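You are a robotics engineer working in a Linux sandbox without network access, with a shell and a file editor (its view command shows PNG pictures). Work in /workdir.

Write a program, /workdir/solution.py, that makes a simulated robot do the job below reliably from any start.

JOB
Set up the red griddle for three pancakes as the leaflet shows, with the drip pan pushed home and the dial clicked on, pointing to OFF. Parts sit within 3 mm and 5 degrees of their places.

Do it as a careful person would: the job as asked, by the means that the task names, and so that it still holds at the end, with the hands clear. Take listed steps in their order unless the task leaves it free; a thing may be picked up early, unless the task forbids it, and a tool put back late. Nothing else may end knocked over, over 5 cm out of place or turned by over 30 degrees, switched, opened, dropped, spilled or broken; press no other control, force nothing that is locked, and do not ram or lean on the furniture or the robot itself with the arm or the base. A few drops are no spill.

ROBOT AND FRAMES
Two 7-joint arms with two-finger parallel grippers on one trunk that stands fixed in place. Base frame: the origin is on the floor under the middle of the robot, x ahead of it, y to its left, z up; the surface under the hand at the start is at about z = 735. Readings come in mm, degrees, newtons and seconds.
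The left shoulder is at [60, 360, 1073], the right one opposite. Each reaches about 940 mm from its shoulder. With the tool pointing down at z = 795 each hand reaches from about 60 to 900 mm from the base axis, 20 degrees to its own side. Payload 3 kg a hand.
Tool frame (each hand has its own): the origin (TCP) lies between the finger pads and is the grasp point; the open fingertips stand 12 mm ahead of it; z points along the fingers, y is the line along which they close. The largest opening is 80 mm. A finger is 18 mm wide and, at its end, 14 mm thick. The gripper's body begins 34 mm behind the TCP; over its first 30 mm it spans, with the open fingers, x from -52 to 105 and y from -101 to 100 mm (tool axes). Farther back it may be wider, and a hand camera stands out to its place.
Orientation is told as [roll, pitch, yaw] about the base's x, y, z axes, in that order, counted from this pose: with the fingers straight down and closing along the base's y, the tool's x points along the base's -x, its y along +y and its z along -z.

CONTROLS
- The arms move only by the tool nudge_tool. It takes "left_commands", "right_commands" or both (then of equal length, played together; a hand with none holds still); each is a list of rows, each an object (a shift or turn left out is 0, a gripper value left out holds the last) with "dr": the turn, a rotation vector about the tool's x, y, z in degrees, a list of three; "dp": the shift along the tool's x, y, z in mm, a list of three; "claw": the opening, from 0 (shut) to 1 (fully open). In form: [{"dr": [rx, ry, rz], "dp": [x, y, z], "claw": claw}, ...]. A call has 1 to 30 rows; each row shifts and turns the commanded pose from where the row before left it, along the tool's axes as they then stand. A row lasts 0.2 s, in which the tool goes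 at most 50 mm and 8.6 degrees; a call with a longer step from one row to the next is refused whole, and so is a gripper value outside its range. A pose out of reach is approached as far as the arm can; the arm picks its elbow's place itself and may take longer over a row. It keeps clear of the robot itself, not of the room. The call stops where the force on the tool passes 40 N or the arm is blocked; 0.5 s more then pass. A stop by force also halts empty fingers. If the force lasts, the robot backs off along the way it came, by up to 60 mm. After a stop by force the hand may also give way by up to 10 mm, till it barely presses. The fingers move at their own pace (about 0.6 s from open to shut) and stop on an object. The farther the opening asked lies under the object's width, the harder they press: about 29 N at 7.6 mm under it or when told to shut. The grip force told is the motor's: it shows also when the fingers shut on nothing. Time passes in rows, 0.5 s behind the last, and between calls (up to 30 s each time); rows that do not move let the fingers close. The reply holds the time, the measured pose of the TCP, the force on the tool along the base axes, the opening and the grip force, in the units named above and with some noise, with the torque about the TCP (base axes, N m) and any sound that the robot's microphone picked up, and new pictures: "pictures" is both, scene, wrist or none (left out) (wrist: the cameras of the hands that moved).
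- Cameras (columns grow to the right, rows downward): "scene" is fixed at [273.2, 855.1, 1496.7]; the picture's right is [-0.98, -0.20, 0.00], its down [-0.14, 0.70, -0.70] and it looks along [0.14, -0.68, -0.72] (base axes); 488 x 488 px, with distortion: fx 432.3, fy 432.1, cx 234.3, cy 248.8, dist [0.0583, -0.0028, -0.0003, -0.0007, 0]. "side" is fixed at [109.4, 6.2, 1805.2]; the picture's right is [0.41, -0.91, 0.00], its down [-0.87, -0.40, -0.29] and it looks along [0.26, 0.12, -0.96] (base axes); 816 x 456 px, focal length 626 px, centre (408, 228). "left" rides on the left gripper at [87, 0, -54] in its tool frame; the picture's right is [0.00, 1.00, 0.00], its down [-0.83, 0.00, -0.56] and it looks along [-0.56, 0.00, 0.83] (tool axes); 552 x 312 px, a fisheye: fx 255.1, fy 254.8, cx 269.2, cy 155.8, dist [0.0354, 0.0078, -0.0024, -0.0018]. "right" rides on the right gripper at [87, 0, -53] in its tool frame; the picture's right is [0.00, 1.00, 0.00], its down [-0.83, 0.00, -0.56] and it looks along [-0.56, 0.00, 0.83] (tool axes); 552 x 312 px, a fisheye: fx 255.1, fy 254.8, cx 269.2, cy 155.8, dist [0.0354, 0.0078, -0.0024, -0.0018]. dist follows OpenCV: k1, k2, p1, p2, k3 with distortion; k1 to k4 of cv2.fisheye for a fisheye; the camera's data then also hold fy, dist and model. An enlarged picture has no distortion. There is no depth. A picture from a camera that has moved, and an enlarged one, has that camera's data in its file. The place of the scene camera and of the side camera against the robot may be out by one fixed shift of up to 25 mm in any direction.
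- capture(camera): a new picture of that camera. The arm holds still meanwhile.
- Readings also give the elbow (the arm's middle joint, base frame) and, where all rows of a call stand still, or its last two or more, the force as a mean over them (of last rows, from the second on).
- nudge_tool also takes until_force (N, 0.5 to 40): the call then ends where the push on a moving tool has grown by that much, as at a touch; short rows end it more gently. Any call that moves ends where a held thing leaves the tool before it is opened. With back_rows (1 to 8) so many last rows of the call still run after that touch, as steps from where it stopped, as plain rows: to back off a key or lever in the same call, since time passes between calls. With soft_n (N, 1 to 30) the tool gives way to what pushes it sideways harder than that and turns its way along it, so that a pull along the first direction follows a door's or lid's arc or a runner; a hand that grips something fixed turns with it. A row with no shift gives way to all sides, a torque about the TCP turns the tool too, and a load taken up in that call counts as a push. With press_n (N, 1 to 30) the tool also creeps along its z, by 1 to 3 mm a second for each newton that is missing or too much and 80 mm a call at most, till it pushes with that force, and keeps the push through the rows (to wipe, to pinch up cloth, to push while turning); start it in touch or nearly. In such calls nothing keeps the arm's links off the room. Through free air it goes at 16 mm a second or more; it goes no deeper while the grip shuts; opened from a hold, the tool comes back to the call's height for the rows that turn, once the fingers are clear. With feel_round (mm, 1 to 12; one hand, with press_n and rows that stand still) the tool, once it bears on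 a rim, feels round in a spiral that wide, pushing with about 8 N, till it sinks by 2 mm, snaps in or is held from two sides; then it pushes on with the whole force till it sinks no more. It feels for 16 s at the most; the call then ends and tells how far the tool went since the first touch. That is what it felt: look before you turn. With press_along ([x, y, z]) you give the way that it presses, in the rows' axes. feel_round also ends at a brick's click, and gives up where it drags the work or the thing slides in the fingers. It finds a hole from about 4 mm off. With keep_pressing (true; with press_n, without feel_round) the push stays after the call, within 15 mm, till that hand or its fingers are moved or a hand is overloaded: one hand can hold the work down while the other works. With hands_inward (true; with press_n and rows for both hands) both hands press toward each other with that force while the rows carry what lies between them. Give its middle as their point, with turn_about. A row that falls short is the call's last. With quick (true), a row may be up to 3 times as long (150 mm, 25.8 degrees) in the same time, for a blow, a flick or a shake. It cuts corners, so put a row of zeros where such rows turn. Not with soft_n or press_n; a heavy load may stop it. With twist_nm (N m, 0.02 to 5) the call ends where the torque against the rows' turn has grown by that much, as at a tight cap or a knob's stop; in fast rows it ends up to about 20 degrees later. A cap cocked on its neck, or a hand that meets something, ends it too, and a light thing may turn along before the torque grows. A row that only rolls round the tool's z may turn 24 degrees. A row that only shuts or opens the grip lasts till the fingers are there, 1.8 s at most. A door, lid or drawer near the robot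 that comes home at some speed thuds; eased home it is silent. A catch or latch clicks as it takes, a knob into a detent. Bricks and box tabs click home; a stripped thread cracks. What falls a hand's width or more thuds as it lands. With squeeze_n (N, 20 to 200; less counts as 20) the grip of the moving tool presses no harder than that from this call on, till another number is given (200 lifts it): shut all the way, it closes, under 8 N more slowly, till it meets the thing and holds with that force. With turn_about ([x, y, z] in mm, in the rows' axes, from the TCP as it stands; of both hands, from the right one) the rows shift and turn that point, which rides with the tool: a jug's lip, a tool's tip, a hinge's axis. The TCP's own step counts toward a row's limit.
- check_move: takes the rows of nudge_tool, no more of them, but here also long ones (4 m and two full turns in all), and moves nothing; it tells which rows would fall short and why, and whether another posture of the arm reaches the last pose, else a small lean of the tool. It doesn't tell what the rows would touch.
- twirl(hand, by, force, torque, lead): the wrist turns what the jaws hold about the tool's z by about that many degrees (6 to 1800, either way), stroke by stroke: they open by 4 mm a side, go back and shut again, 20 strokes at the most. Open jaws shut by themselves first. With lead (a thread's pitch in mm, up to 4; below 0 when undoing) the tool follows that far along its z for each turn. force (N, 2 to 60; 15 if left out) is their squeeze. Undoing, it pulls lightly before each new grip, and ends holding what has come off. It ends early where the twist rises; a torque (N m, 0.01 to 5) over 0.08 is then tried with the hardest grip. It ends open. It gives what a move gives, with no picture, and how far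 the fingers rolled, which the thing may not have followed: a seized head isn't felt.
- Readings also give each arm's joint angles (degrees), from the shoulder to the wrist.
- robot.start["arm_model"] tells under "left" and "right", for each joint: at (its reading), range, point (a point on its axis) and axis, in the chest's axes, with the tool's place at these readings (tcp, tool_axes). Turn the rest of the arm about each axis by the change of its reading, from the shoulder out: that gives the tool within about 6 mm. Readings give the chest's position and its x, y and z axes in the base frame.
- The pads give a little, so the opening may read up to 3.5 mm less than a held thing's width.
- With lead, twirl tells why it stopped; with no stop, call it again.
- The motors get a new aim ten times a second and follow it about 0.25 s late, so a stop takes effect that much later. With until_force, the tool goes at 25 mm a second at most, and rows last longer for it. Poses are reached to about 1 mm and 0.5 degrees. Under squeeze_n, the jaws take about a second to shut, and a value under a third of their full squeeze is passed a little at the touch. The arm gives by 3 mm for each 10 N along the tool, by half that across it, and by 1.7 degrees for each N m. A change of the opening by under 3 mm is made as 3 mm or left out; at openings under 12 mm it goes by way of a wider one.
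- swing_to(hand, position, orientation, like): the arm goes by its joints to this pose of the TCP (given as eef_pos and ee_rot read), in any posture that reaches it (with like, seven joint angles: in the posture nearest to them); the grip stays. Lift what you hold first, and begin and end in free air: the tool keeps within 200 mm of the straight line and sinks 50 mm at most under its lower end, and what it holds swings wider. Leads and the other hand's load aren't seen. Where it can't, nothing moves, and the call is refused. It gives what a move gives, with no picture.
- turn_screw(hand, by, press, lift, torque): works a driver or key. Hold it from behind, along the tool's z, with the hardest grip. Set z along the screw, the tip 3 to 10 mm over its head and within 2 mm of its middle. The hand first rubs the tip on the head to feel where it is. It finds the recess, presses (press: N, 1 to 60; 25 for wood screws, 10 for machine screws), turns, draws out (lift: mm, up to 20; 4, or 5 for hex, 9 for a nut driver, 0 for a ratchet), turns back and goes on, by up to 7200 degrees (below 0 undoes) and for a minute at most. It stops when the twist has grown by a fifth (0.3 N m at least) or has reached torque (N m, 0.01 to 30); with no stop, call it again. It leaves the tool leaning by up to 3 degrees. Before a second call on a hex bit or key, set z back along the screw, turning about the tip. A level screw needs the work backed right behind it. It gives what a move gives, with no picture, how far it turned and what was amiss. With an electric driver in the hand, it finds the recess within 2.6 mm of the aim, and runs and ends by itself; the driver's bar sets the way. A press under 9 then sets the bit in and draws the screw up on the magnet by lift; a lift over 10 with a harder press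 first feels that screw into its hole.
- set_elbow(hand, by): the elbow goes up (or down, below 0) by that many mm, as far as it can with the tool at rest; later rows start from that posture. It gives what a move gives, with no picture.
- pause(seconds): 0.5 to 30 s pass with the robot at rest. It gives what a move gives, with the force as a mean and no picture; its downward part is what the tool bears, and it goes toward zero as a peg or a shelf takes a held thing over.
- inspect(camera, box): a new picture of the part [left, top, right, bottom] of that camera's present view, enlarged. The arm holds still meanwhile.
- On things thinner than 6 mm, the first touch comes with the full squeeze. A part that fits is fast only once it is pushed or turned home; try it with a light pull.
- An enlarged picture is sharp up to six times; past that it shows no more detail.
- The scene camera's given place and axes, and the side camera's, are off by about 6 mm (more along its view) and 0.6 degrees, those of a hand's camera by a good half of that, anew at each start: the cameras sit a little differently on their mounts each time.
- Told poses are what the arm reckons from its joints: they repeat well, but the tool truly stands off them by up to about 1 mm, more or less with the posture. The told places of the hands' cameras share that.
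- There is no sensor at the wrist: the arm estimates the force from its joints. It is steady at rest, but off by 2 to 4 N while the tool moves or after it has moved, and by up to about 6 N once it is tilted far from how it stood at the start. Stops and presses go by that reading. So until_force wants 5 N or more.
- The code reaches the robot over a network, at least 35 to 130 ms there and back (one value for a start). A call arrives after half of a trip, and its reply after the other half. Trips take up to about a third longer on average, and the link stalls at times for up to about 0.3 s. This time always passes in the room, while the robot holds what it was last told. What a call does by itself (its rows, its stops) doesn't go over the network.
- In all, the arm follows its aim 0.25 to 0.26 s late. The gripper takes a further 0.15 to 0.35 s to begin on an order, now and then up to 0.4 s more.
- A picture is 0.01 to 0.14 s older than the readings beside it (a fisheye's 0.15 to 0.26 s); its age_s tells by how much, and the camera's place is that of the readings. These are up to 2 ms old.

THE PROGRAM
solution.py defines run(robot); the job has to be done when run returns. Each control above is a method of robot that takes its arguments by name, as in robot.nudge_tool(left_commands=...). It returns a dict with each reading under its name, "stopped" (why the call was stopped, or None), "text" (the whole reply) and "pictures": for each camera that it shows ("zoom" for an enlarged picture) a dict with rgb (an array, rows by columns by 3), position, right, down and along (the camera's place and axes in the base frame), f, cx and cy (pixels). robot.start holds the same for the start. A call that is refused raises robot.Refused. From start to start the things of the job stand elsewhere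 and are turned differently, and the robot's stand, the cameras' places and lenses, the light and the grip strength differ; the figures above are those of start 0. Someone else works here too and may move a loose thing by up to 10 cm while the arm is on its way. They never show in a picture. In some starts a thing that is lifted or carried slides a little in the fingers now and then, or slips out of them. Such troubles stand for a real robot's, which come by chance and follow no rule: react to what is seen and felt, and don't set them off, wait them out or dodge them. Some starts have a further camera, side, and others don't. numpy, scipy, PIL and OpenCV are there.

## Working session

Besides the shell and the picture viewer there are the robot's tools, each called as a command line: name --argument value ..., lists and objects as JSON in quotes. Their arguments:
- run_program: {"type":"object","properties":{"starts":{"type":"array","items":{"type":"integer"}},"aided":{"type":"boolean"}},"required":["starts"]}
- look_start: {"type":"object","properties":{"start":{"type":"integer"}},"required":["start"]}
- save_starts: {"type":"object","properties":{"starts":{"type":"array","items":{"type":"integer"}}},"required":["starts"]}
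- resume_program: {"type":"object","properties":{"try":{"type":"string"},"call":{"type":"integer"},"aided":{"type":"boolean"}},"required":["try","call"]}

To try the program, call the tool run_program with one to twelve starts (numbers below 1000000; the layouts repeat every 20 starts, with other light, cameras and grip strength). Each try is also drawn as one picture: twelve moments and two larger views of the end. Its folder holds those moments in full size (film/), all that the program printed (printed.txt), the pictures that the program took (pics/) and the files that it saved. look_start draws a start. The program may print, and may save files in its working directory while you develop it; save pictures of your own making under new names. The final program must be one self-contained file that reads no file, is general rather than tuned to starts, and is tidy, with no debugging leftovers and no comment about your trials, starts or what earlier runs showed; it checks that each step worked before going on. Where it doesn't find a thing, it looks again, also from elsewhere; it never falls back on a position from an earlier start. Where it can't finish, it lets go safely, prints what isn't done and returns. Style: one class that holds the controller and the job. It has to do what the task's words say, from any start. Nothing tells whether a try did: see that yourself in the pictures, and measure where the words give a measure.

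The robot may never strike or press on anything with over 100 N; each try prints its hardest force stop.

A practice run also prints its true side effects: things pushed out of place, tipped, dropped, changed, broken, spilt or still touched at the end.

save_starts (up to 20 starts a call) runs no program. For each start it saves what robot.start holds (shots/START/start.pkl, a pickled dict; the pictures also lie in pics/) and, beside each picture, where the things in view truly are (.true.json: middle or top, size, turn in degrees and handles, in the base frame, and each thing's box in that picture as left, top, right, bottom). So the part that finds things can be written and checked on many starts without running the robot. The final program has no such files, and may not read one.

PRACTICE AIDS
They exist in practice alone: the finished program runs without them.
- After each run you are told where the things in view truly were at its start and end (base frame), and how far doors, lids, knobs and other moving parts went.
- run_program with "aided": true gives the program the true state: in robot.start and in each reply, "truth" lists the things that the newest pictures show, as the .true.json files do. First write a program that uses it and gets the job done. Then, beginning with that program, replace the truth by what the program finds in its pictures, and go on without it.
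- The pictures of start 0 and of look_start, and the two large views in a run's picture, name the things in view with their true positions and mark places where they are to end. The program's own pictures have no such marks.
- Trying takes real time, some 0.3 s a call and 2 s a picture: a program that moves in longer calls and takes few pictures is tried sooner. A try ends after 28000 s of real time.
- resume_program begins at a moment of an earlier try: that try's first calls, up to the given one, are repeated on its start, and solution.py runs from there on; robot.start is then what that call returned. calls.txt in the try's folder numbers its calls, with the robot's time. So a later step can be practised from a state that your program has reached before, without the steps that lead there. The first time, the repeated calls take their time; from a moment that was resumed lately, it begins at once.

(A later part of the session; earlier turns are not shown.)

```bash
cd /workdir; cat src/45_survey.py src/50_plan.py
```

```text
    # ------------------------------------------------------------------ looking round

    def glance(self, hand, pose, target=None, size=None):
        if not self.travel(hand, pose, OPENING) and self.swing(hand, pose):
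            self.travel(hand, pose, OPENING)
        return self.picture(hand, target, size)

    def look_at(self, hand, part, margin=0.0):
        return self.picture(hand, centre(part), 1.2 * SHAPES[part.kind].size + margin)

    def views_round(self, hand, target, distance, size, count):
        """Pictures of a point from easy poses that differ as much as they can."""
        self.use(hand)
        clouds = self.clouds()
        poses = [self.viewpoint(hand, target, distance, yaw, slant) for yaw in range(-105, 106, 15) for slant in (10, 25, 40)]
        ease = np.array([-200 * self.strain(hand, pose) + 20 * self.clearance(hand, pose, clouds) for pose in poses])
        chosen = [poses[np.argmax(ease - [abs(heading(pose @ DOWN)) / 10 for pose in poses])]]
        while len(chosen) < count:
            apart = [min(angle_between(pose, earlier) for earlier in chosen) for pose in poses]
            chosen.append(poses[np.argmax(ease + np.minimum(apart, 70))])
        chosen.sort(key=lambda pose: self.wrist_yaw(hand, pose))
        return [self.glance(hand, pose, target, size) for pose in chosen]

    def sweep(self, hand, across, rows, yaw=0.0):
        """Pictures from above of a grid on the hand's side of the griddle."""
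        self.use(hand)
        spots = [(-SIDE[hand] * x, y) for index, x in enumerate(across) for y in rows[::(-1) ** index]]
        poses = [self.viewpoint(hand, carry(self.griddle.pose, (x, y, 46)), 350, yaw, 14 if y > 0 else 4) for x, y in spots]
        return [self.glance(hand, pose) for pose in poses if self.strain(hand, pose) < 1.2]

    def find_griddle(self):
        for hand, x, y in (("left", 540, 150), ("left", 480, 400), ("right", 540, -100), ("left", 620, 250), ("right", 500, -350)):
            self.use(hand)
            pose = self.spot_griddle(self.glance(hand, self.viewpoint(hand, np.array([x, y, TABLE + 46]), 420, 0, 10)))
            if pose is not None:
                return pose
        raise RuntimeError("the griddle was not found")

    def tune(self, hand):
        """Finds how a hand's camera sits and where exactly the griddle stands."""
        for distance in (320, 360, 300):
            pose = self.solve_mount(hand, self.views_round(hand, carry(self.griddle.pose, 46 * UP), distance, 350, 4), self.griddle.pose)
            self.griddle.pose = self.find_griddle() if pose is None else pose
            if pose is not None:
                return
        raise RuntimeError(f"the {hand} camera could not be tuned")

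    def survey(self):
        """Finds the griddle, tunes both hand cameras on it, and finds what lies round it."""
        self.griddle = thing("griddle", self.find_griddle(), np.eye(4))
        self.things.append(self.griddle)
        views = []
        for hand in HANDS:
            self.tune(hand)
            views += self.sweep(hand, (140, 300, 460), (50, -110))
        self.spot_leaflet(views)
        self.detect(views, self.griddle.pose[:2, 3] - (320, 570), self.griddle.pose[:2, 3] + (220, 570))
        self.search_table()

    def search_table(self):
        """While parts are missing, looks over both halves of the table, each time from other places."""
        for hand in (self.working, other(self.working)):
            if any(map(self.missing, KIT)):
                views = self.sweep(hand, np.arange(0, 500, 160) + self.rng.uniform(0, 80), (90, -40, -170), self.rng.uniform(-30, 30))
                self.detect(views, self.griddle.pose[:2, 3] - (340, 680), self.griddle.pose[:2, 3] + (260, 680), fallen=True)
        if any(map(self.missing, KIT)):
            self.ghosts = []

    def look_for(self, hand, part):
        """Looks from several sides round the spot where a part was thought to be, and then over the whole table."""
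        spot, reach = np.append(centre(part)[:2], TABLE + 40), 130 + SHAPES[part.kind].size / 3
        views = self.views_round(hand, spot, max(330, 1.7 * reach), 2.4 * reach, 3)
        if not (part.pushed and self.confirm(part, views, 1.5)):
            self.things = self.besides(part)
            self.detect(views, spot[:2] - reach, spot[:2] + reach, fallen=True)
            if self.missing(part.kind):
                self.search_table()

    def confirm(self, part, views, doubt):
        """Corrects the pose of a part that rests near where it was thought to be; tells whether it is there."""
        for scale in (1, 2.5):
            pose, merit = self.recognise_resting(part.kind, part.pose, views, scale * doubt * np.repeat([1, 1.3], 3),
                                                 self.besides(part), int(160 * scale))
            if merit > (0.8 if scale == 1 else SURE):
                part.pose = pose
                return True
        return False

    def measure_held(self, hand, view):
        """Finds how the held part now sits in the fingers; tells whether it was seen there."""
        part = self.held[hand]
        for scale in (1, 3, 6):
            pose, merit = self.recognise(part.kind, view.tool @ part.in_hand, [view], scale * np.repeat([1.2, 2], 3),
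                                         self.besides(part), 100 + 60 * scale)
            if merit > (0.8 if scale == 1 else SURE):
                part.pose, part.in_hand = pose, inverse(view.tool) @ pose
                return True
        return False

    def measure_griddle(self, views):
        """Corrects the pose of the griddle, with all that is on it; tells whether it was seen."""
        for scale in (1, 3):
            doubt = (2 * scale, 2 * scale, 0.8, 0.1, 0.1, 0.5 * scale)
            pose, merit = self.recognise("griddle", self.griddle.pose, views, doubt, self.besides(self.griddle), 160 * scale)
            if merit > (0.8 if scale == 1 else SURE):
                self.set_griddle(pose)
                return True
        return False

    def set_griddle(self, pose):
        pose = levelled(pose)
        pose[2, 3] = np.clip(pose[2, 3], TABLE - 2, TABLE + 2)
        for item in self.things:
            if item.place is not None:
                item.pose = pose @ item.place

    def play(self, kind, place, views):
        """How far the part of a kind that lies under a place has shifted in its seat, as a pose in the griddle's frame."""
        base = min((item for item in self.things if item.kind == kind and item.place is not None),
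                   key=lambda item: length((item.place - place)[:3, 3]))
        pose, merit = self.recognise(kind, base.pose, views, (0.8, 0.8, 0.2, 0.1, 0.1, 0.1), self.besides(base))
        way = (inverse(self.griddle.pose) @ pose @ inverse(base.place) @ place - place)[:2, 3]
        return shift(*np.clip(way, -2.5, 2.5) * (merit > 0.5))

    def review(self):
        """Looks at the griddle from several sides, and counts as loose again what is no longer in its place on it."""
        for distance in (330, 370):
            views = self.views_round(self.working, carry(self.griddle.pose, (0, -15, 60)), distance, 380, 3)
            if self.measure_griddle(views):
                break
            self.set_griddle(self.find_griddle())
        placed = [item for kind in KIT for item in self.things if item.kind == kind and item.place is not None]
        for index, part in enumerate(placed):
            above = np.reshape([item.pose[:3, 3] for item in placed[index + 1:]], (-1, 3))
            if gap(part.pose, SHAPES[part.kind].bounds, above) > 1:
                place, part.place = part.place, None
                if not self.confirm(part, views, 1.0):
                    self.look_for(self.working, part)
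                elif self.is_at(part, place, 1.4):
                    part.pose, part.place = self.griddle.pose @ place, place

    # ------------------------------------------------------------------ planning

    def besides(self, part):
        return [item for item in self.things if item is not part]

    def clouds(self, part=None, near=None):
        """The surfaces of all things but one, or of those that a hand at the pose near could meet."""
        clouds = [surface(item) for item in self.besides(part)]
        return [cloud for cloud in clouds if near is None or length(cloud[:, :2] - near[:2, 3]).min() < 260]

    def clearance(self, hand, pose, clouds):
        """The least gap, up to 30 mm, that the hand at a pose and what it holds leave to the things and the boards."""
        part = self.held[hand]
        solids = [(pose, gripper(self.width(hand) if part else OPENING))]
        if part:
            solids.append((pose @ part.in_hand, SHAPES[part.kind].bounds))
        cloud = np.vstack([np.zeros((1, 3)), *clouds])
        return min(min(gap(at, boxes, cloud), lowest(at, boxes).min() - TABLE - BOARD) for at, boxes in solids)

    def travel(self, hand, goal, opening=None):
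        """Goes up, across and down to a pose, no higher than it takes to clear everything; tells whether it got there."""
        start, part = self.tool(hand), self.held[hand]
        stops = [start, goal]
        if length((goal - start)[:2, 3]) > 15 or angle_between(start, goal) > 10:
            clouds, low = self.clouds(part), min(start[2, 3], goal[2, 3], TABLE + 380)
            for level in np.arange(low if part else max(low, TABLE + 200), TABLE + 390, 10):
                stops = self.crossing(hand, start, goal, level) + [goal]
                if all(self.clearance(hand, pose, clouds) >= (14 if part else 25) for pose in self.trace(hand, stops[:-1], 20)):
                    break
        rise, rest = self.rows(hand, [start, stops[0]], 20 if part else 45), self.rows(hand, stops, 30 if part else 45)
        if opening is not None:
            rest[0]["claw"] = opening / OPENING
        self.nudge(hand, rise + rest + [{}, {}])
        return self.reached(hand, goal)

    def awkwardness(self, hand, pose, opening, clouds):
        """The cost of a pose of the hand, from the arm's strain, tight gaps, a turned wrist, reaching into the far corners
        of the table, where other work stands, and having failed there before. NEVER or more if it can't be taken."""
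        strain = self.strain(hand, pose)
        if strain > 1.5:
            return NEVER * strain
        boxes = gripper(opening)
        gaps = np.array([gap(pose, boxes, cloud) for cloud in clouds] + [lowest(pose, boxes[:5]).min() - TABLE - BOARD])
        ends = carry(inverse(self.griddle.pose) @ pose, [(0, -100, -34), (0, 100, -34), (105, 0, -38), (0, 0, -260)])
        overreach = ((abs(ends[:, 0]) + ends[:, 1] - 560) * (ends[:, 2] < 230)).max()
        failures = sum(who == hand and length((at - pose)[:3, 3]) < 50 and angle_between(at, pose) < 25 for who, at in self.barred)
        return (5 * strain ** 2 + 8 * (strain > 1) + (np.maximum(14 - gaps, 0) ** 2).sum() / 50 + NEVER * (gaps.min() < 1)
                + abs(self.wrist_yaw(hand, pose)) / 300 + abs(self.bearing(hand, pose)) / 150 + max(0.0, overreach) / 40 + 15 * failures)

    def holds(self, part, pose):
        """The costs of holding a part at a pose, by hand, grip and spin."""
        model, clouds = SHAPES[part.kind], self.clouds(part, pose)
        return np.array([[[self.awkwardness(hand, pose @ spin @ way.pose, way.opening, clouds) + way.cost / 2
                           for spin in model.spins] for way in model.grips] for hand in HANDS])

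    def route(self, kind, place):
        """The poses through which a part goes to a place."""
        return [self.griddle.pose @ shift(*stop) @ place for stop in (*WAYS[kind].route, (0, 0, 0))]

    def free_spots(self, part, origin, rest=None):
        """Poses in which a part could be set down on the table, a board or where it came from; upright, or tilted as rest."""
        cloud, model = np.vstack(self.clouds(part)), SHAPES[part.kind]
        bases = [self.griddle.pose @ shift(*spot) for spot in SPOTS] + [shift(z=TABLE - origin[2, 3]) @ levelled(origin)]
        yaws = range(0, 360, 45 if model.keyed or rest is not None else 360)
        spots = [base @ turn(z=yaw) @ (np.eye(4) if rest is None else rest) for base in bases for yaw in yaws]
        room = [gap(spot, model.bounds, cloud) for spot in spots]
        return [spot for spot, free in zip(spots, room) if free >= min(20, max(room))]

    def plan(self, part, place):
        """The cheapest hand and grip that take a part to its place, or else to a spot from which it can get there."""
        model, route = SHAPES[part.kind], self.route(part.kind, place)
        if lean(part.pose) > UPSET:
            return self.plan_turn(part)
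        pick, put = self.holds(part, part.pose), np.max([self.holds(part, pose) for pose in route], 0)
        put[HANDS.index("left")] += 12 * WAYS[part.kind].braced
        put += 40 * any(item.place is None and gap(route[-1], model.bounds, surface(item)) < 2 for item in self.besides(part))
        options = [(put, 0.0, None)]
        if (pick.min(2) + put.min(2)).min() > pick.min() + put.min() + 3 and not self.engaged(part, place):
            for spot in self.free_spots(part, part.pose):
                between = self.holds(part, spot)
                options.append((between, (between.min(2) + put.min(2)).min() + 3, spot))
        costs = pick.min(2) + np.array([end.min(2) + extra for end, extra, _ in options])
        option, hand, way = np.unravel_index(costs.argmin(), costs.shape)
        if costs.min() >= NEVER and not self.engaged(part, place):
            return self.plan_turn(part)
        end, _, spot = options[option]
        spun = model.spins[end[hand, way].argmin()]
        return plan_of(costs.min(), part, HANDS[hand], model.grips[way], model.spins[pick[hand, way].argmin()],
                       *((place @ spun, None) if spot is None else (None, spot @ spun)))

    def plan_turn(self, part):
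        """The cheapest hand and slanted grip by which a part that has fallen over is set down more upright."""
        model, plans = SHAPES[part.kind], [plan_of(NEVER, part)]
        clouds, floor = self.clouds(part), surface(part)[:, 2].min()
        for way in model.turning:
            picks = [(spin, part.pose @ spin @ way.pose) for spin in model.symmetries]
            picks = [(spin, pose) for spin, pose in picks
                     if lean(pose @ DOWN) < 65 and abs(pose[2, 1]) < 0.3 and lowest(pose, gripper(way.opening)).min() > floor + 1]
            rest = landing(part.kind, inverse(way.pose), way.opening)
            if not picks or lean(rest) > max(UPSET, lean(part.pose) - 30):
                continue
            spots = self.free_spots(part, shift(*centre(part)), rest)
            for hand in HANDS:
                pick = [self.awkwardness(hand, pose, way.opening, clouds) + (lean(pose @ DOWN) / 45) ** 2 for _, pose in picks]
                if min(pick) < NEVER:
                    put = [self.awkwardness(hand, spot @ way.pose, way.opening, clouds) for spot in spots]
                    plans.append(plan_of(min(pick) + min(put) + (lean(rest) / 25) ** 2 + 4, part, hand, way,
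                                         picks[np.argmin(pick)][0], spot=spots[np.argmin(put)]))
        return min(plans, key=lambda plan: plan.cost)

    def can_do(self, plan):
        """Whether the arm can follow a plan, if need be from a fresh posture. Bars the pose at which it can't."""
        hand, part = plan.hand, plan.part
        ends = [plan.spot] if plan.place is None else self.route(part.kind, plan.place)
        pick, put = ([raised(poses[0] @ plan.grip.pose, TABLE + 200)] + [pose @ plan.grip.pose for pose in poses]
                     for poses in ([part.pose @ plan.spin], ends))
        self.use(hand)
        if not self.twisted(hand) and self.can_follow(hand, pick, put):
            return True
        self.swing(hand, pick[0])
        if self.can_follow(hand, pick, put):
            return True
        self.barred.append((hand, put[-1] if self.can_follow(hand, pick) else pick[-1]))
        return False
```

```bash
cd /workdir; cat src/60_handle.py; cat src_tail.py dev/t_log.py dev/t_res.py dev/build.py
```

```text
    # ------------------------------------------------------------------ handling

    def holding(self, hand):
        """Whether nothing has left the fingers and, where they were told to shut, they are as far apart as the part is wide."""
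        way = self.held[hand].grip
        return not self.held[hand].lost and (way.shut > 0 or (self.width(hand) > 1.0 and abs(self.width(hand) - way.width) < 5))

    def carry_to(self, hand, *poses, **options):
        self.move(hand, *(pose @ inverse(self.held[hand].in_hand) for pose in poses), **options)

    def bear_down(self, hand, force, rows, **options):
        self.nudge(hand, [{} for _ in range(rows)], press_n=force, press_along=(-UP @ self.tool(hand)[:3, :3]).tolist(), **options)

    def approach(self, plan):
        """Looks at a part twice on the way down to it; tells whether it lies as planned. If it is gone, looks for it."""
        hand, part, way = plan.hand, plan.part, plan.grip
        part.pose = planned = part.pose @ plan.spin
        for back, margin, doubt in ((100, 40, 2.5), (0, 10, 1.5)):
            if not self.travel(hand, hover(part, way, 16) @ shift(z=-back), way.opening):
                self.barred.append((hand, planned @ way.pose))
                return False
            if not self.confirm(part, [self.look_at(hand, part, margin)], doubt):
                self.ghosts.append(thing(part.kind, part.pose))
                self.look_for(hand, part)
                return False
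            if length((part.pose - planned)[:3, 3]) > 14 or angle_between(part.pose, planned) > 12:
                return False
        return self.awkwardness(hand, part.pose @ way.pose, way.opening, self.clouds(part)) < NEVER

    def seize(self, hand, part, way):
        """Goes down by feel and grips; tells whether the part is then in the fingers."""
        goal = part.pose @ way.pose
        self.move(hand, hover(part, way, 8), goal, step=5, until_force=8)
        self.held[hand], part.grip, part.in_hand, part.lost = part, way, inverse(self.tool(hand)) @ part.pose, False
        if self.miss(hand, goal)[0] < 4:
            self.set_opening(hand, way.shut)
            if self.holding(hand):
                return True
        self.barred.append((hand, goal))
        self.release(hand)
        self.look_for(hand, part)
        return False

    def release(self, hand):
        """Opens the fingers and rises clear of the part."""
        part, self.held[hand] = self.held[hand], None
        self.set_opening(hand, part.grip.opening)
        self.unbrace()
        self.move(hand, shift(z=55) @ self.tool(hand), step=20, rest=2)

    def brace(self, hand):
        """Holds the griddle down with shut fingers, so that it doesn't slide away from the pan; tells whether it does."""
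        tip = self.griddle.pose @ BRACES[hand] @ shift(z=-12)
        above = shift(z=30) @ tip
        if not self.bracing:
            self.bracing = hand
            if not self.can_follow(hand, [raised(tip, TABLE + 250), tip]):
                self.swing(hand, tip)
            if not self.travel(hand, above, 0):
                return False
            self.move(hand, tip, step=4, until_force=6)
            self.bear_down(hand, 28, 10, keep_pressing=True)
        return self.reading[hand + "_contact_force"][2] > 15

    def unbrace(self):
        if self.bracing:
            self.move(self.bracing, shift(z=30) @ self.tool(self.bracing), step=10)
            self.park(self.bracing)
            self.bracing = None

    def offset(self, part, place):
        """How far a part is from a place: across its way in, short along that, and in angle."""
        error = inverse(place) @ inverse(self.griddle.pose) @ part.pose
        way, ahead = place[:3, :3] @ error[:3, 3], WAYS[part.kind].ahead
        return length(np.cross(way, ahead)), -way @ ahead, length(rotvec(error)) if SHAPES[part.kind].keyed else lean(error)

    def is_at(self, part, place, slack=1.0):
        return bool((np.abs(self.offset(part, place)) < slack * np.array([3.8, 2.4, 4.0])).all())

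    def is_home(self, part, place):
        return self.is_at(part, place) and (part.pushed or not WAYS[part.kind].presses)

    def engaged(self, part, place):
        """Whether a part has entered its place, so that it can only go on or straight back."""
        across, short, _ = self.offset(part, place)
        return across < 6 and short < WAYS[part.kind].mouth and lean(part.pose) < 8

    def line_up(self, hand, place):
        """Carries the held part to the start of its way in and measures it and its place.
        Returns the place as it was measured, or None if something is amiss."""
        part = self.held[hand]
        way, part.pushed = WAYS[part.kind], False
        if not self.travel(hand, self.route(part.kind, place)[0] @ inverse(part.in_hand)):
            if self.holding(hand):
                self.barred.append((hand, self.griddle.pose @ place @ inverse(part.in_hand)))
            return None
        close, wide = self.look_at(hand, part), self.picture(hand)
        if not (self.holding(hand) and self.measure_held(hand, close) and self.measure_griddle([wide])):
            return None
        cost = self.awkwardness(hand, self.griddle.pose @ place @ inverse(part.in_hand), part.grip.opening, self.clouds(part))
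        if cost >= NEVER or lean(part.grip.pose @ part.in_hand) > way.askew:
            return None
        return self.play(way.base, place, [close, wide]) @ place if way.base else place

    def push_in(self, hand, place):
        """Goes the last of the way by feel; tells whether the part got to its place."""
        part = self.held[hand]
        way, self.heard = WAYS[part.kind], ""
        self.carry_to(hand, self.griddle.pose @ shift(*way.ahead * way.past) @ place, step=2.5, rest=2, until_force=way.touch)
        if way.feel and self.offset(part, place)[1] > way.mouth and self.holding(hand):
            self.bear_down(hand, 8, 2, feel_round=way.feel)
        if not (self.holding(hand) and self.measure_held(hand, self.look_at(hand, part))):
            return False
        part.pushed = (part.pushed or self.click_on(hand, place)) if way.presses else self.is_at(part, place)
        return part.pushed

    def click_on(self, hand, place):
        """Squares the held part, if it has entered its place, and presses it home; tells whether it is there."""
        part = self.held[hand]
        if "snap" in self.heard or not self.engaged(part, place):
            return "snap" in self.heard
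        self.carry_to(hand, shift(*part.pose[:3, 3]) @ turn(z=heading(self.griddle.pose @ place)), rest=2)
        for force in WAYS[part.kind].presses:
            self.move(hand, shift(z=-18) @ self.tool(hand), step=2.5, until_force=force)
            if "snap" in self.heard:
                return True
        return self.holding(hand) and self.measure_held(hand, self.look_at(hand, part)) and self.is_at(part, place)

    def put(self, hand, place):
        """Brings the held part into its place, in up to three tries; tells whether it is there."""
        part, seat = self.held[hand], place
        for attempt in range(3):
            entered = self.engaged(part, place)
            if not entered:
                seat = self.line_up(hand, place)
                if seat is None:
                    return False
                seat = shift(*self.rng.normal(0, 0.6 * attempt, 2) * (abs(WAYS[part.kind].ahead[:2]) < 0.5)) @ seat
            if WAYS[part.kind].braced and not self.brace(other(hand)):
                self.barred.append((hand, self.griddle.pose @ place @ inverse(part.in_hand)))
                return False
            if not entered:
                self.carry_to(hand, *self.route(part.kind, seat)[:-1], step=15, rest=2)
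            if self.holding(hand) and self.push_in(hand, seat):
                return True
            if not self.holding(hand):
                return False
            if attempt or not self.engaged(part, place):
                self.carry_to(hand, self.route(part.kind, seat)[-2], step=6)
        return False

    def put_aside(self, hand, origin, spot=None):
        """Lowers the held part by feel at a spot or, without one or failing that, at the easiest that is free."""
        part = self.held[hand]
        for attempt in range(4):
            if attempt or spot is None:
                clouds = self.clouds(part)
                spot = min((free @ spin for free in self.free_spots(part, origin) for spin in SHAPES[part.kind].spins),
                           key=lambda free: self.awkwardness(hand, free @ inverse(part.in_hand), part.grip.opening, clouds))
            if self.travel(hand, shift(z=25) @ spot @ inverse(part.in_hand)) or not self.holding(hand):
                break
            self.barred.append((hand, spot @ inverse(part.in_hand)))
        if self.holding(hand):
            part.pushed = False
            self.measure_held(hand, self.look_at(hand, part))
            self.carry_to(hand, shift(z=16) @ spot, step=8, until_force=10)
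            self.move(hand, shift(z=TABLE - 1 - surface(part)[:, 2].min()) @ self.tool(hand), step=3, until_force=6)

    def deliver(self, plan):
        """Takes the held part where it was planned to go, or else aside, lets go and sees where it is."""
        hand, part, origin = plan.hand, plan.part, plan.part.pose
        placed = plan.place is not None and self.put(hand, plan.place)
        if self.holding(hand) and not placed and not (plan.place is not None and self.engaged(part, plan.place)):
            self.unbrace()
            self.put_aside(hand, origin, plan.spot)
        stands = self.holding(hand) and lean(part.pose) < 8
        self.release(hand)
        if not (stands and self.confirm(part, [self.look_at(hand, part, 10)], 1.0)):
            self.look_for(hand, part)
        if plan.place is not None and not placed:
            self.review()

    # ------------------------------------------------------------------ the job

    def steps_left(self):
        return [(kind, place) for kind, place in STEPS if not any(item.place is place for item in self.things)]

    def advance(self, kind, place):
        """Ticks a step off if a part is seen in its place; else has one go at it."""
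        loose = [item for item in self.things if item.kind == kind and item.place is None]
        for part in loose:
            if self.is_home(part, place):
                part.pose, part.place, self.barred = self.griddle.pose @ place, place, []
                return
        plan = min((self.plan(part, place) for part in loose), key=lambda plan: plan.cost, default=None)
        if plan is None or plan.cost >= NEVER:
            self.things = [item for item in self.things if item.kind != kind or item.place is not None]
            self.search_table()
        elif self.can_do(plan) and self.approach(plan) and not self.is_home(plan.part, place):
            if self.seize(plan.hand, plan.part, plan.grip):
                self.deliver(plan)

    def work(self):
        self.survey()
        tries = [0] * (len(STEPS) + 1)
        while steps := self.steps_left():
            tries[len(steps)] += 1
            if tries[len(steps)] > 18:
                raise RuntimeError(f"the {steps[0][0]} could not be put in its place")
            self.advance(*steps[0])
            if not self.steps_left():
                self.review()

    def run(self):
        try:
            self.work()
            print("The griddle is set up.")
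        except (RuntimeError, ValueError, self.robot.Refused) as trouble:
            print(f"Stopped: {trouble}. Not in place: {', '.join(kind for kind, _ in self.steps_left())}.")
        self.unbrace()
        for hand in HANDS:
            if self.held[hand]:
                self.put_aside(hand, self.griddle.pose @ shift(*SPOTS[0]))
                self.release(hand)
            self.park(hand)
def run(robot):
    GriddleJob(robot).run()
import pickle,time,traceback,functools
np.set_printoptions(precision=1,suppress=True,linewidth=220)
LOG=open('log.txt','w'); VIEWS=[]
def log(*a): print(*a,file=LOG,flush=True)
def desc(p): return f"({p[0,3]:.1f},{p[1,3]:.1f},{p[2,3]:.1f}) y{heading(p):.1f} t{rotvec(p@turn(z=-heading(p)))[:2]}"
def instrument(j):
    st={'calls':0,'rec':[],'step':None}; j.st=st
    def wrapm(name,after=None,before=None):
        f=getattr(j,name)
        def g(*a,**k):
            b=before(*a,**k) if before else None
            r=f(*a,**k)
            if after: after(r,b,*a,**k)
            return r
        setattr(j,name,g)
    def rel(p): return desc(inverse(j.griddle.pose)@p) if j.griddle else desc(p)
    def arm(h): r=j.reading; return f"w{j.width(h)} F{np.array(r[h+'_contact_force'])} J{np.round(r[h+'_joint angles']).astype(int).tolist()}"
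    def merits(): m=' '.join(f'{x:.2f}' for x in st['rec']); st['rec']=[]; return '['+m+']'
    def on_call(r,b,c,**k):
        st['calls']+=1; h=[l for l in r['text'].splitlines() if l.startswith('heard')]
        if 'left the tool' in str(r.get('stopped')):
            for hh in HANDS:
                if j.held[hh]: log('   SLIP',j.held[hh].kind,'part at',rel(j.tool(hh)@j.held[hh].in_hand))
        s=str(r.get('stopped'))
        if 'changed by as much' in s: s='TOUCH'
        if r.get('stopped') or h: log(f"   ! call {st['calls']} t{r.get('t')} {c} {s[:130]} {h or ''}")
    wrapm('call',on_call)
    cm=j.robot.check_move
    def check_move(**k):
        st['calls']+=1
        try: r=cm(**k)
        except Exception as e: log('   ! check refused',str(e)[:200]); raise
        if 'every row' not in r['text']: log('   ! check',len(list(k.values())[0]),'rows:',r['text'][:190])
        return r
    class R:
        def __getattr__(self,k,robot=j.robot): return check_move if k=='check_move' else getattr(robot,k)
    j.robot=R()
    def on_pic(v,b,*a,**k):
        v.n=len(VIEWS); VIEWS.append(SimpleNamespace(**dict(vars(v),cache={},things=[(t.kind,t.pose.copy(),t.place) for t in j.things],held=j.held[v.hand] and j.held[v.hand].kind,me=j.mount_error[v.hand].copy(),call=st['calls'],truth=j.reading.get('truth'))))
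    wrapm('picture',on_pic)
    wrapm('recognise',lambda r,b,*a,**k: st['rec'].append(r[1]))
    wrapm('solve_mount',lambda r,b,h,*a: log('mount',h,r is not None and desc(r),j.mount_error[h][:3,3],rotvec(j.mount_error[h])))
    def on_detect(r,b,V,*a,**k):
        st['rec']=[]; log(f'  detect v{V[0].n}-{V[-1].n} {time.process_time()-b[1]:.0f}s:',[(t.kind,rel(t.pose)) for t in j.things[b[0]:]],'missing',{k:j.missing(k) for k in KIT if j.missing(k)})
    wrapm('detect',on_detect,lambda *a,**k: (len(j.things),time.process_time()))
    def on_adv(k,p):
        st['cpu']=time.process_time()
        if st['step'] is not p: st['step']=p; log(f"== {k} {p[0,3]:.0f} call {st['calls']} t{j.reading['t']}")
    wrapm('advance',before=on_adv)
    def gi(p):
        m=SHAPES[p.part.kind]; a=[g is p.grip for g in m.grips]
        return a.index(True) if any(a) else 'T%d'%[g is p.grip for g in m.turning].index(True)
    wrapm('can_do',lambda r,b,p: r or log('  cannot do'),lambda p: log(f"  plan call {st['calls']} {time.process_time()-st.get('cpu',0):.0f}s {p.hand} cost {p.cost:.1f} at {rel(p.part.pose)} grip {gi(p)} yaw {j.wrist_yaw(p.hand,p.part.pose@p.spin@p.grip.pose):.0f} lean {lean(p.part.pose@p.spin@p.grip.pose@DOWN):.0f} spot {p.spot is not None and rel(p.spot)}"))
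    wrapm('approach',lambda r,b,p: r or log('  approach -> False'))
    wrapm('seize',lambda r,b,h,*a: log('  seize ->',r,arm(h)))
    wrapm('confirm',lambda r,b,p,v,*a: log('   confirm',f'v{v[0].n}',r,merits(),'d',desc(inverse(b)@p.pose),f'z{p.pose[2,3]-TABLE:.1f} lean {lean(p.pose):.1f}',p.kind if len(v)>1 else ''),lambda p,*a: p.pose.copy())
    wrapm('measure_held',lambda r,b,h,v: log('   held',f'v{v.n}',r,merits(),'d',desc(inverse(b)@j.held[h].in_hand)),lambda h,v: j.held[h].in_hand.copy())
    wrapm('measure_griddle',lambda r,b,v: log('   base',f'v{v[0].n}',r,merits(),'d',desc(inverse(b)@j.griddle.pose),f'z{j.griddle.pose[2,3]-TABLE:.1f}'),lambda *a: j.griddle.pose.copy())
    wrapm('play',lambda r,b,*a: log('   play',merits(),r[:2,3]))
    def off(p,pl): return f'off {np.array(j.offset(p,pl))}'
    wrapm('push_in',lambda r,b,h,pl: log('  push ->',r,off(j.held[h],pl),arm(h),f"yaw {j.wrist_yaw(h,j.tool(h)):.0f} strain {j.strain(h,j.tool(h)):.2f}"))
    wrapm('deliver',lambda r,b,p: p.place is not None and log('  check ->',j.is_home(p.part,p.place),off(p.part,p.place)))
    wrapm('line_up',lambda r,b,h,p: r is None and log('  line_up -> None',arm(h)))
    wrapm('travel',lambda r,b,h,g,*a: r or log('   ! travel',h,'miss',np.round(j.miss(h,g),1),arm(h),f'strain {j.strain(h,g):.2f}'))
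    wrapm('brace',lambda r,b,h: log('  brace',r,h,rel(j.tool(h)@shift(z=12)@DOWN),arm(h)))
    wrapm('swing',lambda r,b,h,p: log('  >> swing',h,r,b,'->',arm(h)),lambda h,p: arm(h))
    wrapm('review',lambda r,b: log('  review left',[k for k,_ in j.steps_left()][:3]))
    for n in ('look_for','put_aside','review'): wrapm(n,before=lambda *a,n=n: log('  >>',n,'call',st['calls']))
    wrapm('search_table',before=lambda: any(map(j.missing,KIT)) and log('  >> search_table call',st['calls']))
    w=j.work
    def work():
        try: w()
        except Exception: log(traceback.format_exc()); raise
    j.work=work
def finish(j):
    log('end',j.reading['t'],desc(j.griddle.pose),f'cpu {time.process_time():.0f}'); pickle.dump(VIEWS,open('views.pkl','wb'))
def run(robot):
    j=GriddleJob(robot); instrument(j)
    try: j.run()
    except Exception: log(traceback.format_exc()); print('CRASH')
    finish(j)
import glob
def rebuild(robot,run,view):
    V=pickle.load(open(glob.glob(f'/workdir/runs/{run}*/views.pkl')[0],'rb')); s=int(run.split('start')[1])
    s0=pickle.load(open(f'/workdir/shots/{s%20}/start.pkl','rb'))
    j=GriddleJob(SimpleNamespace(start=s0)); now=dict(robot.start)
    class R:
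        start=s0
        def __getattr__(self,k): return getattr(robot,k)
    j.robot=R(); j.reading.update(now)
    for v in V[:view+1]: j.mount_error[v.hand]=v.me
    j.things=[thing(*t) for t in V[view].things]; j.griddle=j.things[0]
    for t in j.things[1:]:
        if t.place is not None: t.place=min((p for k,p in STEPS if k==t.kind),key=lambda p:length((p-t.place)[:3,3])); t.pushed=True
    instrument(j); return j
def at_call(robot):
    """Rebuilds the job from the first logged view after the resumed call; /workdir/dev/resume.txt lists run names by start."""
    for line in open('/workdir/dev/resume.txt').read().split('\n'):
        if line.strip():
            run,view=line.split(); return rebuild(robot,run,int(view))
def truth(j,name): return [(t['centre'],t['yaw'],t['tilt']) for t in j.reading.get('truth') or [] if name in t['name']]
def run(robot):
    try: experiment(robot)
    except Exception: log(traceback.format_exc()); print('CRASH')
    pickle.dump(VIEWS,open('views.pkl','wb'))
import glob,sys
s=''.join(open(f).read() for f in sorted(glob.glob('/workdir/src/*.py')))
open('/workdir/dev/core.py','w').write(s)
for t in sys.argv[1:]: s+='\n\n'+open(t).read()
open('/workdir/solution.py','w').write(s)
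```

```bash
cd /workdir; for s in 3 5 7 9; do echo "--- $s"; awk '/== pan/{f=1} f' runs/014_start$s/log.txt | head -42 | cut -c1-210; done
```

```text
--- 3
== pan -70 call 220 t380.8
  plan call 220 0s right cost 3.1 at (244.3,-166.9,5.9) y-135.0 t[0. 0.] grip 0 yaw 220 lean 0 spot False
   confirm v87 True [1.22 1.21 1.21] d (0.7,0.4,0.2) y0.1 t[0.7 0.4] z6.1 lean 0.7 
   confirm v88 True [1.12 1.13 1.12] d (0.4,-0.2,0.8) y0.2 t[-0.6 -0.4] z6.8 lean 0.1 
  seize -> True w25.7 F[-1.2 -0.6 -1.5] J[22, 26, 18, 144, -38, 14, -145]
   held v89 True [1.26] d (0.0,-1.5,-0.0) y-0.4 t[-0.7 -0.1]
   base v90 True [1.10] d (0.1,-0.9,0.0) y0.1 t[0. 0.] z-0.0
   ! call 235 t410.3 nudge_tool TOUCH 
  brace True left (-153.4,42.4,47.5) y135.0 t[  0.2 -45. ] w0.0 F[-2.2  6.3 26.5] J[-41, 37, 34, 125, 36, 42, -1]
   ! call 238 t419.1 nudge_tool TOUCH 
   held v91 True [1.17] d (0.4,-1.5,1.0) y-0.0 t[ 0.  -0.2]
  push -> False off [ 0.2 63.1  0.3] w25.7 F[10.3  0.2 -3.8] J[73, 49, -10, 94, 12, 38, 61] yaw -5 strain 0.00
  brace True left (-154.5,42.4,47.0) y135.1 t[  0.1 -45.1] w0.0 F[-1.8  7.  25.8] J[-41, 37, 34, 124, 36, 43, -1]
   held v92 True [0.51 0.66] d (-1.7,3.5,-1.7) y0.8 t[1.9 0.8]
  push -> True off [2.5 1.6 1.9] w25.7 F[-14.2  -2.7  -0.2] J[68, 53, -10, 86, 12, 42, 57] yaw -5 strain 0.00
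   confirm v93 True [0.72 0.69 0.66 0.74 0.71 0.70] d (1.9,1.9,0.6) y-0.6 t[-0.7 -0.6] z8.9 lean 1.0 
  check -> True off [ 1.1 -0.3  1. ]
== dial 100 call 247 t436.5
  plan call 247 1s right cost 2.9 at (212.0,17.1,6.8) y30.0 t[-0.  0.] grip 26 yaw 55 lean 18 spot False
   confirm v94 True [1.33 1.34 1.34] d (-2.2,1.1,0.9) y0.2 t[-0. -0.] z7.7 lean 0.0 
   confirm v95 True [1.24 1.23 1.23] d (0.5,-0.1,0.3) y-0.1 t[-0.1 -0.6] z8.0 lean 0.7 
  seize -> True w28.8 F[ 3.6 -0.5 -2.2] J[30, 34, 10, 130, 44, -1, -62]
   held v96 True [0.94] d (0.6,-0.2,0.8) y-1.9 t[1.2 1.5]
   base v97 True [0.97] d (-0.8,0.4,-0.0) y-0.1 t[0. 0.] z-0.0
   ! call 259 t456.2 nudge_tool TOUCH 
   ! call 260 t463.3 nudge_tool stopped in row 2 (right hand): it sank and bears again, or is held from two sides; the commanded pose is now the measured one 
   held v98 True [1.11] d (0.5,-0.4,0.5) y5.2 t[1.5 1.3]
   ! call 263 t467.2 nudge_tool TOUCH ['heard: snap']
  push -> True off [1.4 0.9 0.4] w28.8 F[2.2 0.6 0.9] J[82, 35, -29, 126, 33, 13, 6] yaw 22 strain 0.00
   confirm v99 True [1.41 1.40 1.41] d (-0.8,0.1,0.1) y-2.9 t[-0.3  0. ] z49.5 lean 0.5 
  check -> True off [0.7 1.  2.7]
  >> review call 266
   base v100 True [0.99] d (0.7,0.4,0.1) y-0.1 t[0. 0.] z0.1
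   confirm v100 True [1.11 1.06 1.08] d (-0.2,-0.0,-0.2) y-0.0 t[-0.1  0. ] z51.1 lean 0.1 cover
   confirm v100 True [0.95 1.02 1.00] d (-0.1,0.9,-1.3) y-0.0 t[ 0. -0.] z50.0 lean 0.1 cover
   confirm v100 True [1.09 1.11 1.12] d (0.3,0.4,-0.4) y-0.0 t[-0.1  0.1] z50.9 lean 0.1 cover
   confirm v100 True [0.86 0.81 0.78] d (-0.7,-0.5,0.4) y1.7 t[-0. -0.] z10.5 lean 0.1 pan
   confirm v100 True [1.11 1.13 1.11] d (0.4,-0.0,-0.2) y-2.9 t[-0.  0.] z48.4 lean 0.0 dial
  review left []
  >> swing right True w79.7 F[-0.1  0.1 -1. ] J[75, -26, -101, 109, -28, 68, -16] -> w79.7 F[2.  0.3 0.6] J[-37, 7, 2, 110, 0, 63, -35]
end 491.2 (517.7,165.1,735.1) y-95.2 t[0. 0.] cpu 56
--- 5
== pan -70 call 231 t408.7
  plan call 231 0s right cost 4.3 at (186.4,-149.1,7.3) y92.7 t[ 0.2 -8.9] grip 1 yaw 91 lean 1 spot False
   confirm v92 True [1.23] d (-0.7,0.8,-1.0) y0.2 t[ 0.3 -0.1] z6.3 lean 8.5 
   confirm v93 True [1.06] d (-0.0,0.9,-0.1) y0.1 t[0.1 0.3] z6.0 lean 8.4 
  seize -> True w25.5 F[-1.   1.3  0.1] J[18, 32, 25, 132, -34, 21, -20]
   held v94 True [1.07] d (-0.4,-1.3,-0.1) y1.2 t[0.8 0.3]
   base v95 True [1.10] d (0.2,0.1,0.1) y0.1 t[0. 0.] z0.1
   ! call 244 t431.6 nudge_tool TOUCH 
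  brace True left (-154.2,42.0,47.3) y134.9 t[  0.2 -45.3] w0.0 F[-3.3  6.9 26. ] J[-12, 36, -3, 115, 54, 60, -12]
   held v96 True [0.79 0.68] d (0.3,4.4,1.1) y-1.0 t[ 4.8 -0.6]
  push -> False off [ 1.4 -4.3  4.5] w25.5 F[-24.8  -6.1   2.5] J[57, 65, 6, 62, -18, 50, 72] yaw -2 strain 0.62
  brace True left (-154.3,42.0,47.1) y134.9 t[  0.2 -45.3] w0.0 F[-1.5  7.3 28.8] J[-12, 36, -3, 115, 55, 60, -12]
   held v97 True [0.57 0.93] d (0.4,-3.8,5.0) y-0.8 t[ 3.8 -0.6]
  push -> True off [ 2.4 -0.6  3.5] w25.5 F[-32.8  -4.   -0.7] J[54, 67, 9, 59, -15, 54, 68] yaw -1 strain 0.71
   confirm v98 True [0.38 0.81 0.82 0.80] d (-0.1,12.2,-2.2) y-2.2 t[-3.2  1.1] z10.4 lean 0.0 
  check -> False off [  1.6 -12.9   3. ]
  >> search_table call 256
  detect v99-109 13s: [] missing {'pan': 1}
  detect v110-121 13s: [] missing {'pan': 1}
  >> search_table call 303
  detect v122-133 17s: [] missing {'pan': 1}
  detect v134-143 11s: [] missing {'pan': 1}
  >> search_table call 348
  detect v144-154 11s: [] missing {'pan': 1}
  detect v155-166 12s: [('pan', '(48.2,130.3,86.9) y31.2 t[-150.2  -40.7]')] missing {}
  plan call 395 2s left cost 19.8 at (48.2,130.3,86.9) y31.2 t[-150.2  -40.7] grip T52 yaw -0 lean 9 spot (-277.8,-27.8,46.2) y-45.0 t[-64.2  64.2]
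   confirm v167 False [0.51 0.43] d (0.0,0.0,0.0) y0.0 t[0. 0.] z86.9 lean 155.6 
  >> look_for call 398
  detect v168-170 5s: [] missing {'pan': 1}
  >> search_table call 404
  detect v171-182 11s: [('pan', '(-116.6,123.7,38.9) y-17.8 t[-154.9   29.1]')] missing {}
  approach -> False
  >> search_table call 428
  detect v183-194 11s: [] missing {'pan': 1}
  detect v195-204 10s: [] missing {'pan': 1}
  >> search_table call 473
  detect v205-214 11s: [('pan', '(7.9,93.7,86.0) y-104.0 t[99.6 -6.7]')] missing {}
  >> search_table call 493
  detect v215-224 11s: [('pan', '(-89.2,166.5,45.4) y-85.0 t[109.6 -10. ]')] missing {}
  >> search_table call 513
  detect v225-235 11s: [] missing {'pan': 1}
  detect v236-247 10s: [('pan', '(45.9,129.5,88.1) y28.1 t[-149.9  -37. ]')] missing {}
--- 7
== pan -70 call 217 t380.1
  plan call 217 0s right cost 7.4 at (237.1,-95.7,6.7) y5.3 t[-0.  0.] grip 1 yaw 0 lean 10 spot False
   confirm v86 True [1.24 1.24 1.23] d (0.7,1.1,0.3) y-0.3 t[ 0.4 -0. ] z6.9 lean 0.3 
   confirm v87 True [1.01 1.07 1.07] d (0.5,-0.4,0.8) y0.1 t[-0.2 -0. ] z7.7 lean 0.1 
  seize -> True w25.6 F[-0.3  0.5 -0.1] J[42, 30, 9, 133, -50, 16, 97]
   held v88 True [1.08] d (-0.8,-1.4,-0.3) y0.5 t[0.7 0.3]
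   base v89 True [1.08] d (-0.4,0.3,0.1) y0.2 t[0. 0.] z-0.1
   ! call 230 t401.5 nudge_tool TOUCH 
  brace True left (-152.3,41.1,48.8) y135.3 t[  0.2 -45.2] w0.0 F[-4.5  0.8 28.1] J[-16, 33, -5, 119, 50, 63, -17]
   held v90 True [0.69 0.68] d (0.1,4.0,1.0) y0.0 t[3.7 0.3]
  push -> False off [ 0.8 -3.7  3.2] w25.6 F[-22.5  -3.5   2.6] J[59, 76, 16, 43, -28, 61, 81] yaw -5 strain 1.01
  brace True left (-152.6,41.1,48.6) y135.3 t[  0.2 -45. ] w0.0 F[-3.3  2.9 27. ] J[-16, 33, -5, 119, 50, 63, -17]
   held v91 True [0.76 0.75] d (0.1,-2.9,5.5) y-1.3 t[ 5.2 -0.8]
  push -> False off [ 3.3 -2.3  5.4] w25.6 F[-26.2   2.5  -1.3] J[60, 82, 18, 31, -25, 68, 77] yaw -5 strain 1.11
  brace True left (-153.2,41.5,47.5) y135.3 t[  0.2 -45.2] w0.0 F[-4.5  3.1 28.2] J[-16, 33, -5, 119, 50, 63, -18]
   held v92 False [0.59 0.55 0.61] d (0.0,0.0,0.0) y0.0 t[0. 0.]
  push -> False off [1.8 5.8 0.9] w25.6 F[-15.9  -0.1   4.5] J[58, 84, 23, 29, -24, 70, 73] yaw -4 strain 1.12
  >> put_aside call 243
   held v93 True [1.13] d (-0.2,0.3,0.9) y0.7 t[-0.   0.2]
   ! call 247 t445.4 nudge_tool TOUCH 
   confirm v94 True [1.22 1.22 1.21] d (0.2,0.3,-0.3) y0.5 t[0.6 0.2] z7.8 lean 0.4 
  >> review call 250
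   base v95 True [1.06] d (0.6,0.5,0.0) y-0.1 t[0. 0.] z-0.0
   confirm v95 True [1.14 1.14 1.14] d (-0.4,-0.3,-0.2) y-0.0 t[-0.3  0.2] z51.0 lean 0.4 cover
   confirm v95 True [1.11 1.06 1.08] d (0.9,-0.7,-0.5) y0.0 t[-0.2 -0.3] z50.7 lean 0.4 cover
   confirm v95 True [1.13 1.12 1.15] d (-0.1,-1.3,-0.3) y-0.0 t[-0. -0.] z50.8 lean 0.1 cover
  review left ['pan', 'dial']
  check -> False off [419.3 -47.1   0.7]
  plan call 256 0s right cost 7.3 at (349.3,-19.4,7.8) y0.5 t[0.4 0.1] grip 1 yaw -4 lean 10 spot False
   confirm v98 True [1.25 1.25 1.25] d (0.1,-0.2,-0.3) y-0.0 t[-0.3 -0.1] z7.4 lean 0.1 
   confirm v99 True [1.09 1.11 1.13] d (-0.1,0.1,0.5) y0.0 t[0. 0.] z7.9 lean 0.1 
  seize -> True w25.6 F[-2.   1.   0.2] J[7, 30, 25, 138, -73, 19, 103]
   held v100 True [1.03] d (-0.3,-2.7,-1.5) y0.9 t[-1.7  0.1]
   base v101 True [1.08] d (0.4,0.2,-0.1) y0.1 t[0. 0.] z-0.1
   ! call 269 t481.4 nudge_tool TOUCH 
  brace True left (-153.1,41.4,48.6) y134.7 t[ -0.2 -45. ] w0.0 F[-3.3  2.4 27. ] J[-17, 33, -4, 119, 49, 62, -17]
   held v102 True [0.71 0.69] d (1.8,5.0,1.4) y-0.9 t[ 5.3 -0.5]
  push -> False off [ 2.5 -2.8  5. ] w25.6 F[-25.7 -18.3   3.7] J[54, 78, 30, 43, -45, 64, 87] yaw -5 strain 0.98
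  brace True left (-152.6,43.0,47.9) y134.9 t[  0.4 -45. ] w0.0 F[ 1.3  3.5 27. ] J[-17, 33, -4, 119, 49, 62, -18]
   held v103 True [1.34] d (-1.0,-0.2,0.2) y-0.0 t[ 1.  -0.9]
  push -> False off [ 2.7 -9.3  1.7] w25.6 F[-30.  -20.8   2.7] J[54, 82, 32, 36, -42, 67, 81] yaw -4 strain 1.06
   held v104 True [0.81] d (-0.5,-3.7,0.2) y1.3 t[-4.3  0.8]
--- 9
== pan -70 call 231 t411.9
  plan call 231 0s left cost 7.4 at (111.5,-203.0,-0.6) y-66.8 t[-0.  0.] grip 0 yaw -67 lean 0 spot (350.0,-20.0,0.0) y0.0 t[0. 0.]
   confirm v89 True [1.21 1.21 1.20] d (0.2,1.1,-0.5) y-0.7 t[0.1 0. ] z-1.2 lean 0.1 
   confirm v90 True [1.09 1.06 1.03] d (-0.5,0.3,0.6) y0.5 t[0.5 0.4] z-0.6 lean 0.7 
  seize -> True w25.5 F[-1.4  0.6  0.6] J[48, 21, -1, 158, 0, 0, -19]
  >> put_aside call 238
   held v91 True [1.38] d (-0.3,-0.6,0.3) y-0.7 t[-1.  -0.3]
   ! call 242 t429.1 nudge_tool TOUCH 
   confirm v92 True [1.24 1.24 1.24] d (-0.2,0.5,-0.9) y-0.0 t[ 0.4 -0.1] z7.1 lean 0.1 
  plan call 245 0s right cost 2.2 at (349.9,-19.4,7.1) y-0.2 t[0.1 0. ] grip 0 yaw -0 lean 0 spot False
   confirm v93 True [1.28 1.26 1.26] d (-1.1,0.4,-0.6) y0.0 t[0.5 0.1] z6.5 lean 0.6 
   confirm v94 True [1.14 1.14 1.22] d (0.7,-0.1,0.5) y0.0 t[-0.5 -0.1] z7.0 lean 0.1 
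  seize -> True w25.5 F[ 0.1 -0.8  0.7] J[17, 24, 4, 145, -8, 11, 29]
   held v95 True [1.23] d (-0.4,-1.2,1.4) y-0.5 t[ 0.9 -0. ]
   base v96 True [1.10] d (-0.5,-1.4,0.1) y0.1 t[0. 0.] z0.0
   ! call 259 t461.5 nudge_tool TOUCH 
  brace True left (-153.0,41.7,47.4) y134.9 t[  0.2 -45.4] w0.0 F[-4.4  7.5 29.3] J[32, 40, -42, 123, 80, 73, -20]
   held v97 True [1.27] d (0.8,0.3,0.2) y-0.8 t[ 0.4 -0.4]
  push -> True off [ 1.3 -1.   1.2] w25.5 F[-17.2  -4.4   5.1] J[47, 53, 13, 87, -14, 42, 65] yaw 1 strain 0.00
   confirm v98 True [0.86 0.87 0.81] d (-0.2,1.5,-1.3) y0.6 t[-0.3  0.6] z7.5 lean 0.0 
  check -> False off [ 2.6 -2.5  0.3]
  plan call 269 0s right cost 5.1 at (-70.6,-64.0,7.5) y-0.3 t[ 0. -0.] grip 0 yaw -0 lean 0 spot False
   confirm v99 True [0.96 0.91 0.93] d (0.1,0.4,-0.9) y0.6 t[0. 0.] z6.6 lean 0.0 
   confirm v100 True [0.74 0.84 0.69] d (0.1,0.2,-0.2) y-0.9 t[0. 0.] z6.4 lean 0.0 
  seize -> True w26.0 F[ 0.4 -0.9  1.4] J[49, 52, 11, 88, -14, 41, 67]
   ! call 279 t499.1 nudge_tool TOUCH 
  brace True left (-151.9,41.0,48.4) y135.4 t[ -0.  -45.6] w0.0 F[-4.4  1.9 27.3] J[30, 38, -39, 124, 79, 72, -19]
   held v101 True [1.09] d (-0.4,-1.4,3.0) y-0.6 t[ 0.8 -1. ]
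  push -> True off [ 0.1 -1.8  1.5] w26.0 F[-10.9  -2.2  -1.5] J[48, 53, 12, 87, -14, 42, 66] yaw -0 strain 0.00
   confirm v102 True [0.65 0.61 0.60 0.83 0.72 0.60] d (-0.3,1.1,-3.6) y-0.5 t[-1.8  0. ] z6.4 lean 1.9 
  check -> False off [ 3.6 -3.   2.3]
  plan call 287 0s right cost 5.8 at (-70.1,-63.5,6.4) y-1.3 t[-1.5 -1.2] grip 1 yaw -1 lean 9 spot False
   confirm v103 True [0.93 0.91 0.94] d (-0.2,1.1,-0.2) y0.3 t[1.4 1.2] z6.1 lean 0.0 
   confirm v104 True [0.68 0.63 0.70 0.72 0.63 0.72] d (-0.3,0.1,1.3) y0.6 t[ 0. -0.] z7.5 lean 0.1 
  approach -> False
  >> search_table call 292
  detect v105-116 13s: [('pan', '(-140.8,126.7,87.7) y-168.2 t[-154.4  -27.8]')] missing {}
  >> search_table call 316
  detect v117-128 12s: [('pan', '(-114.5,-54.2,47.5) y-92.0 t[ 0. -0.]')] missing {}
  plan call 340 0s left cost 12.5 at (-114.5,-54.2,47.5) y-92.0 t[ 0. -0.] grip 1 yaw -92 lean 10 spot (350.0,-20.0,0.0) y0.0 t[0. 0.]
   confirm v129 False [0.18 0.21] d (0.0,0.0,0.0) y0.0 t[0. 0.] z47.5 lean 0.0 
  >> look_for call 344
```

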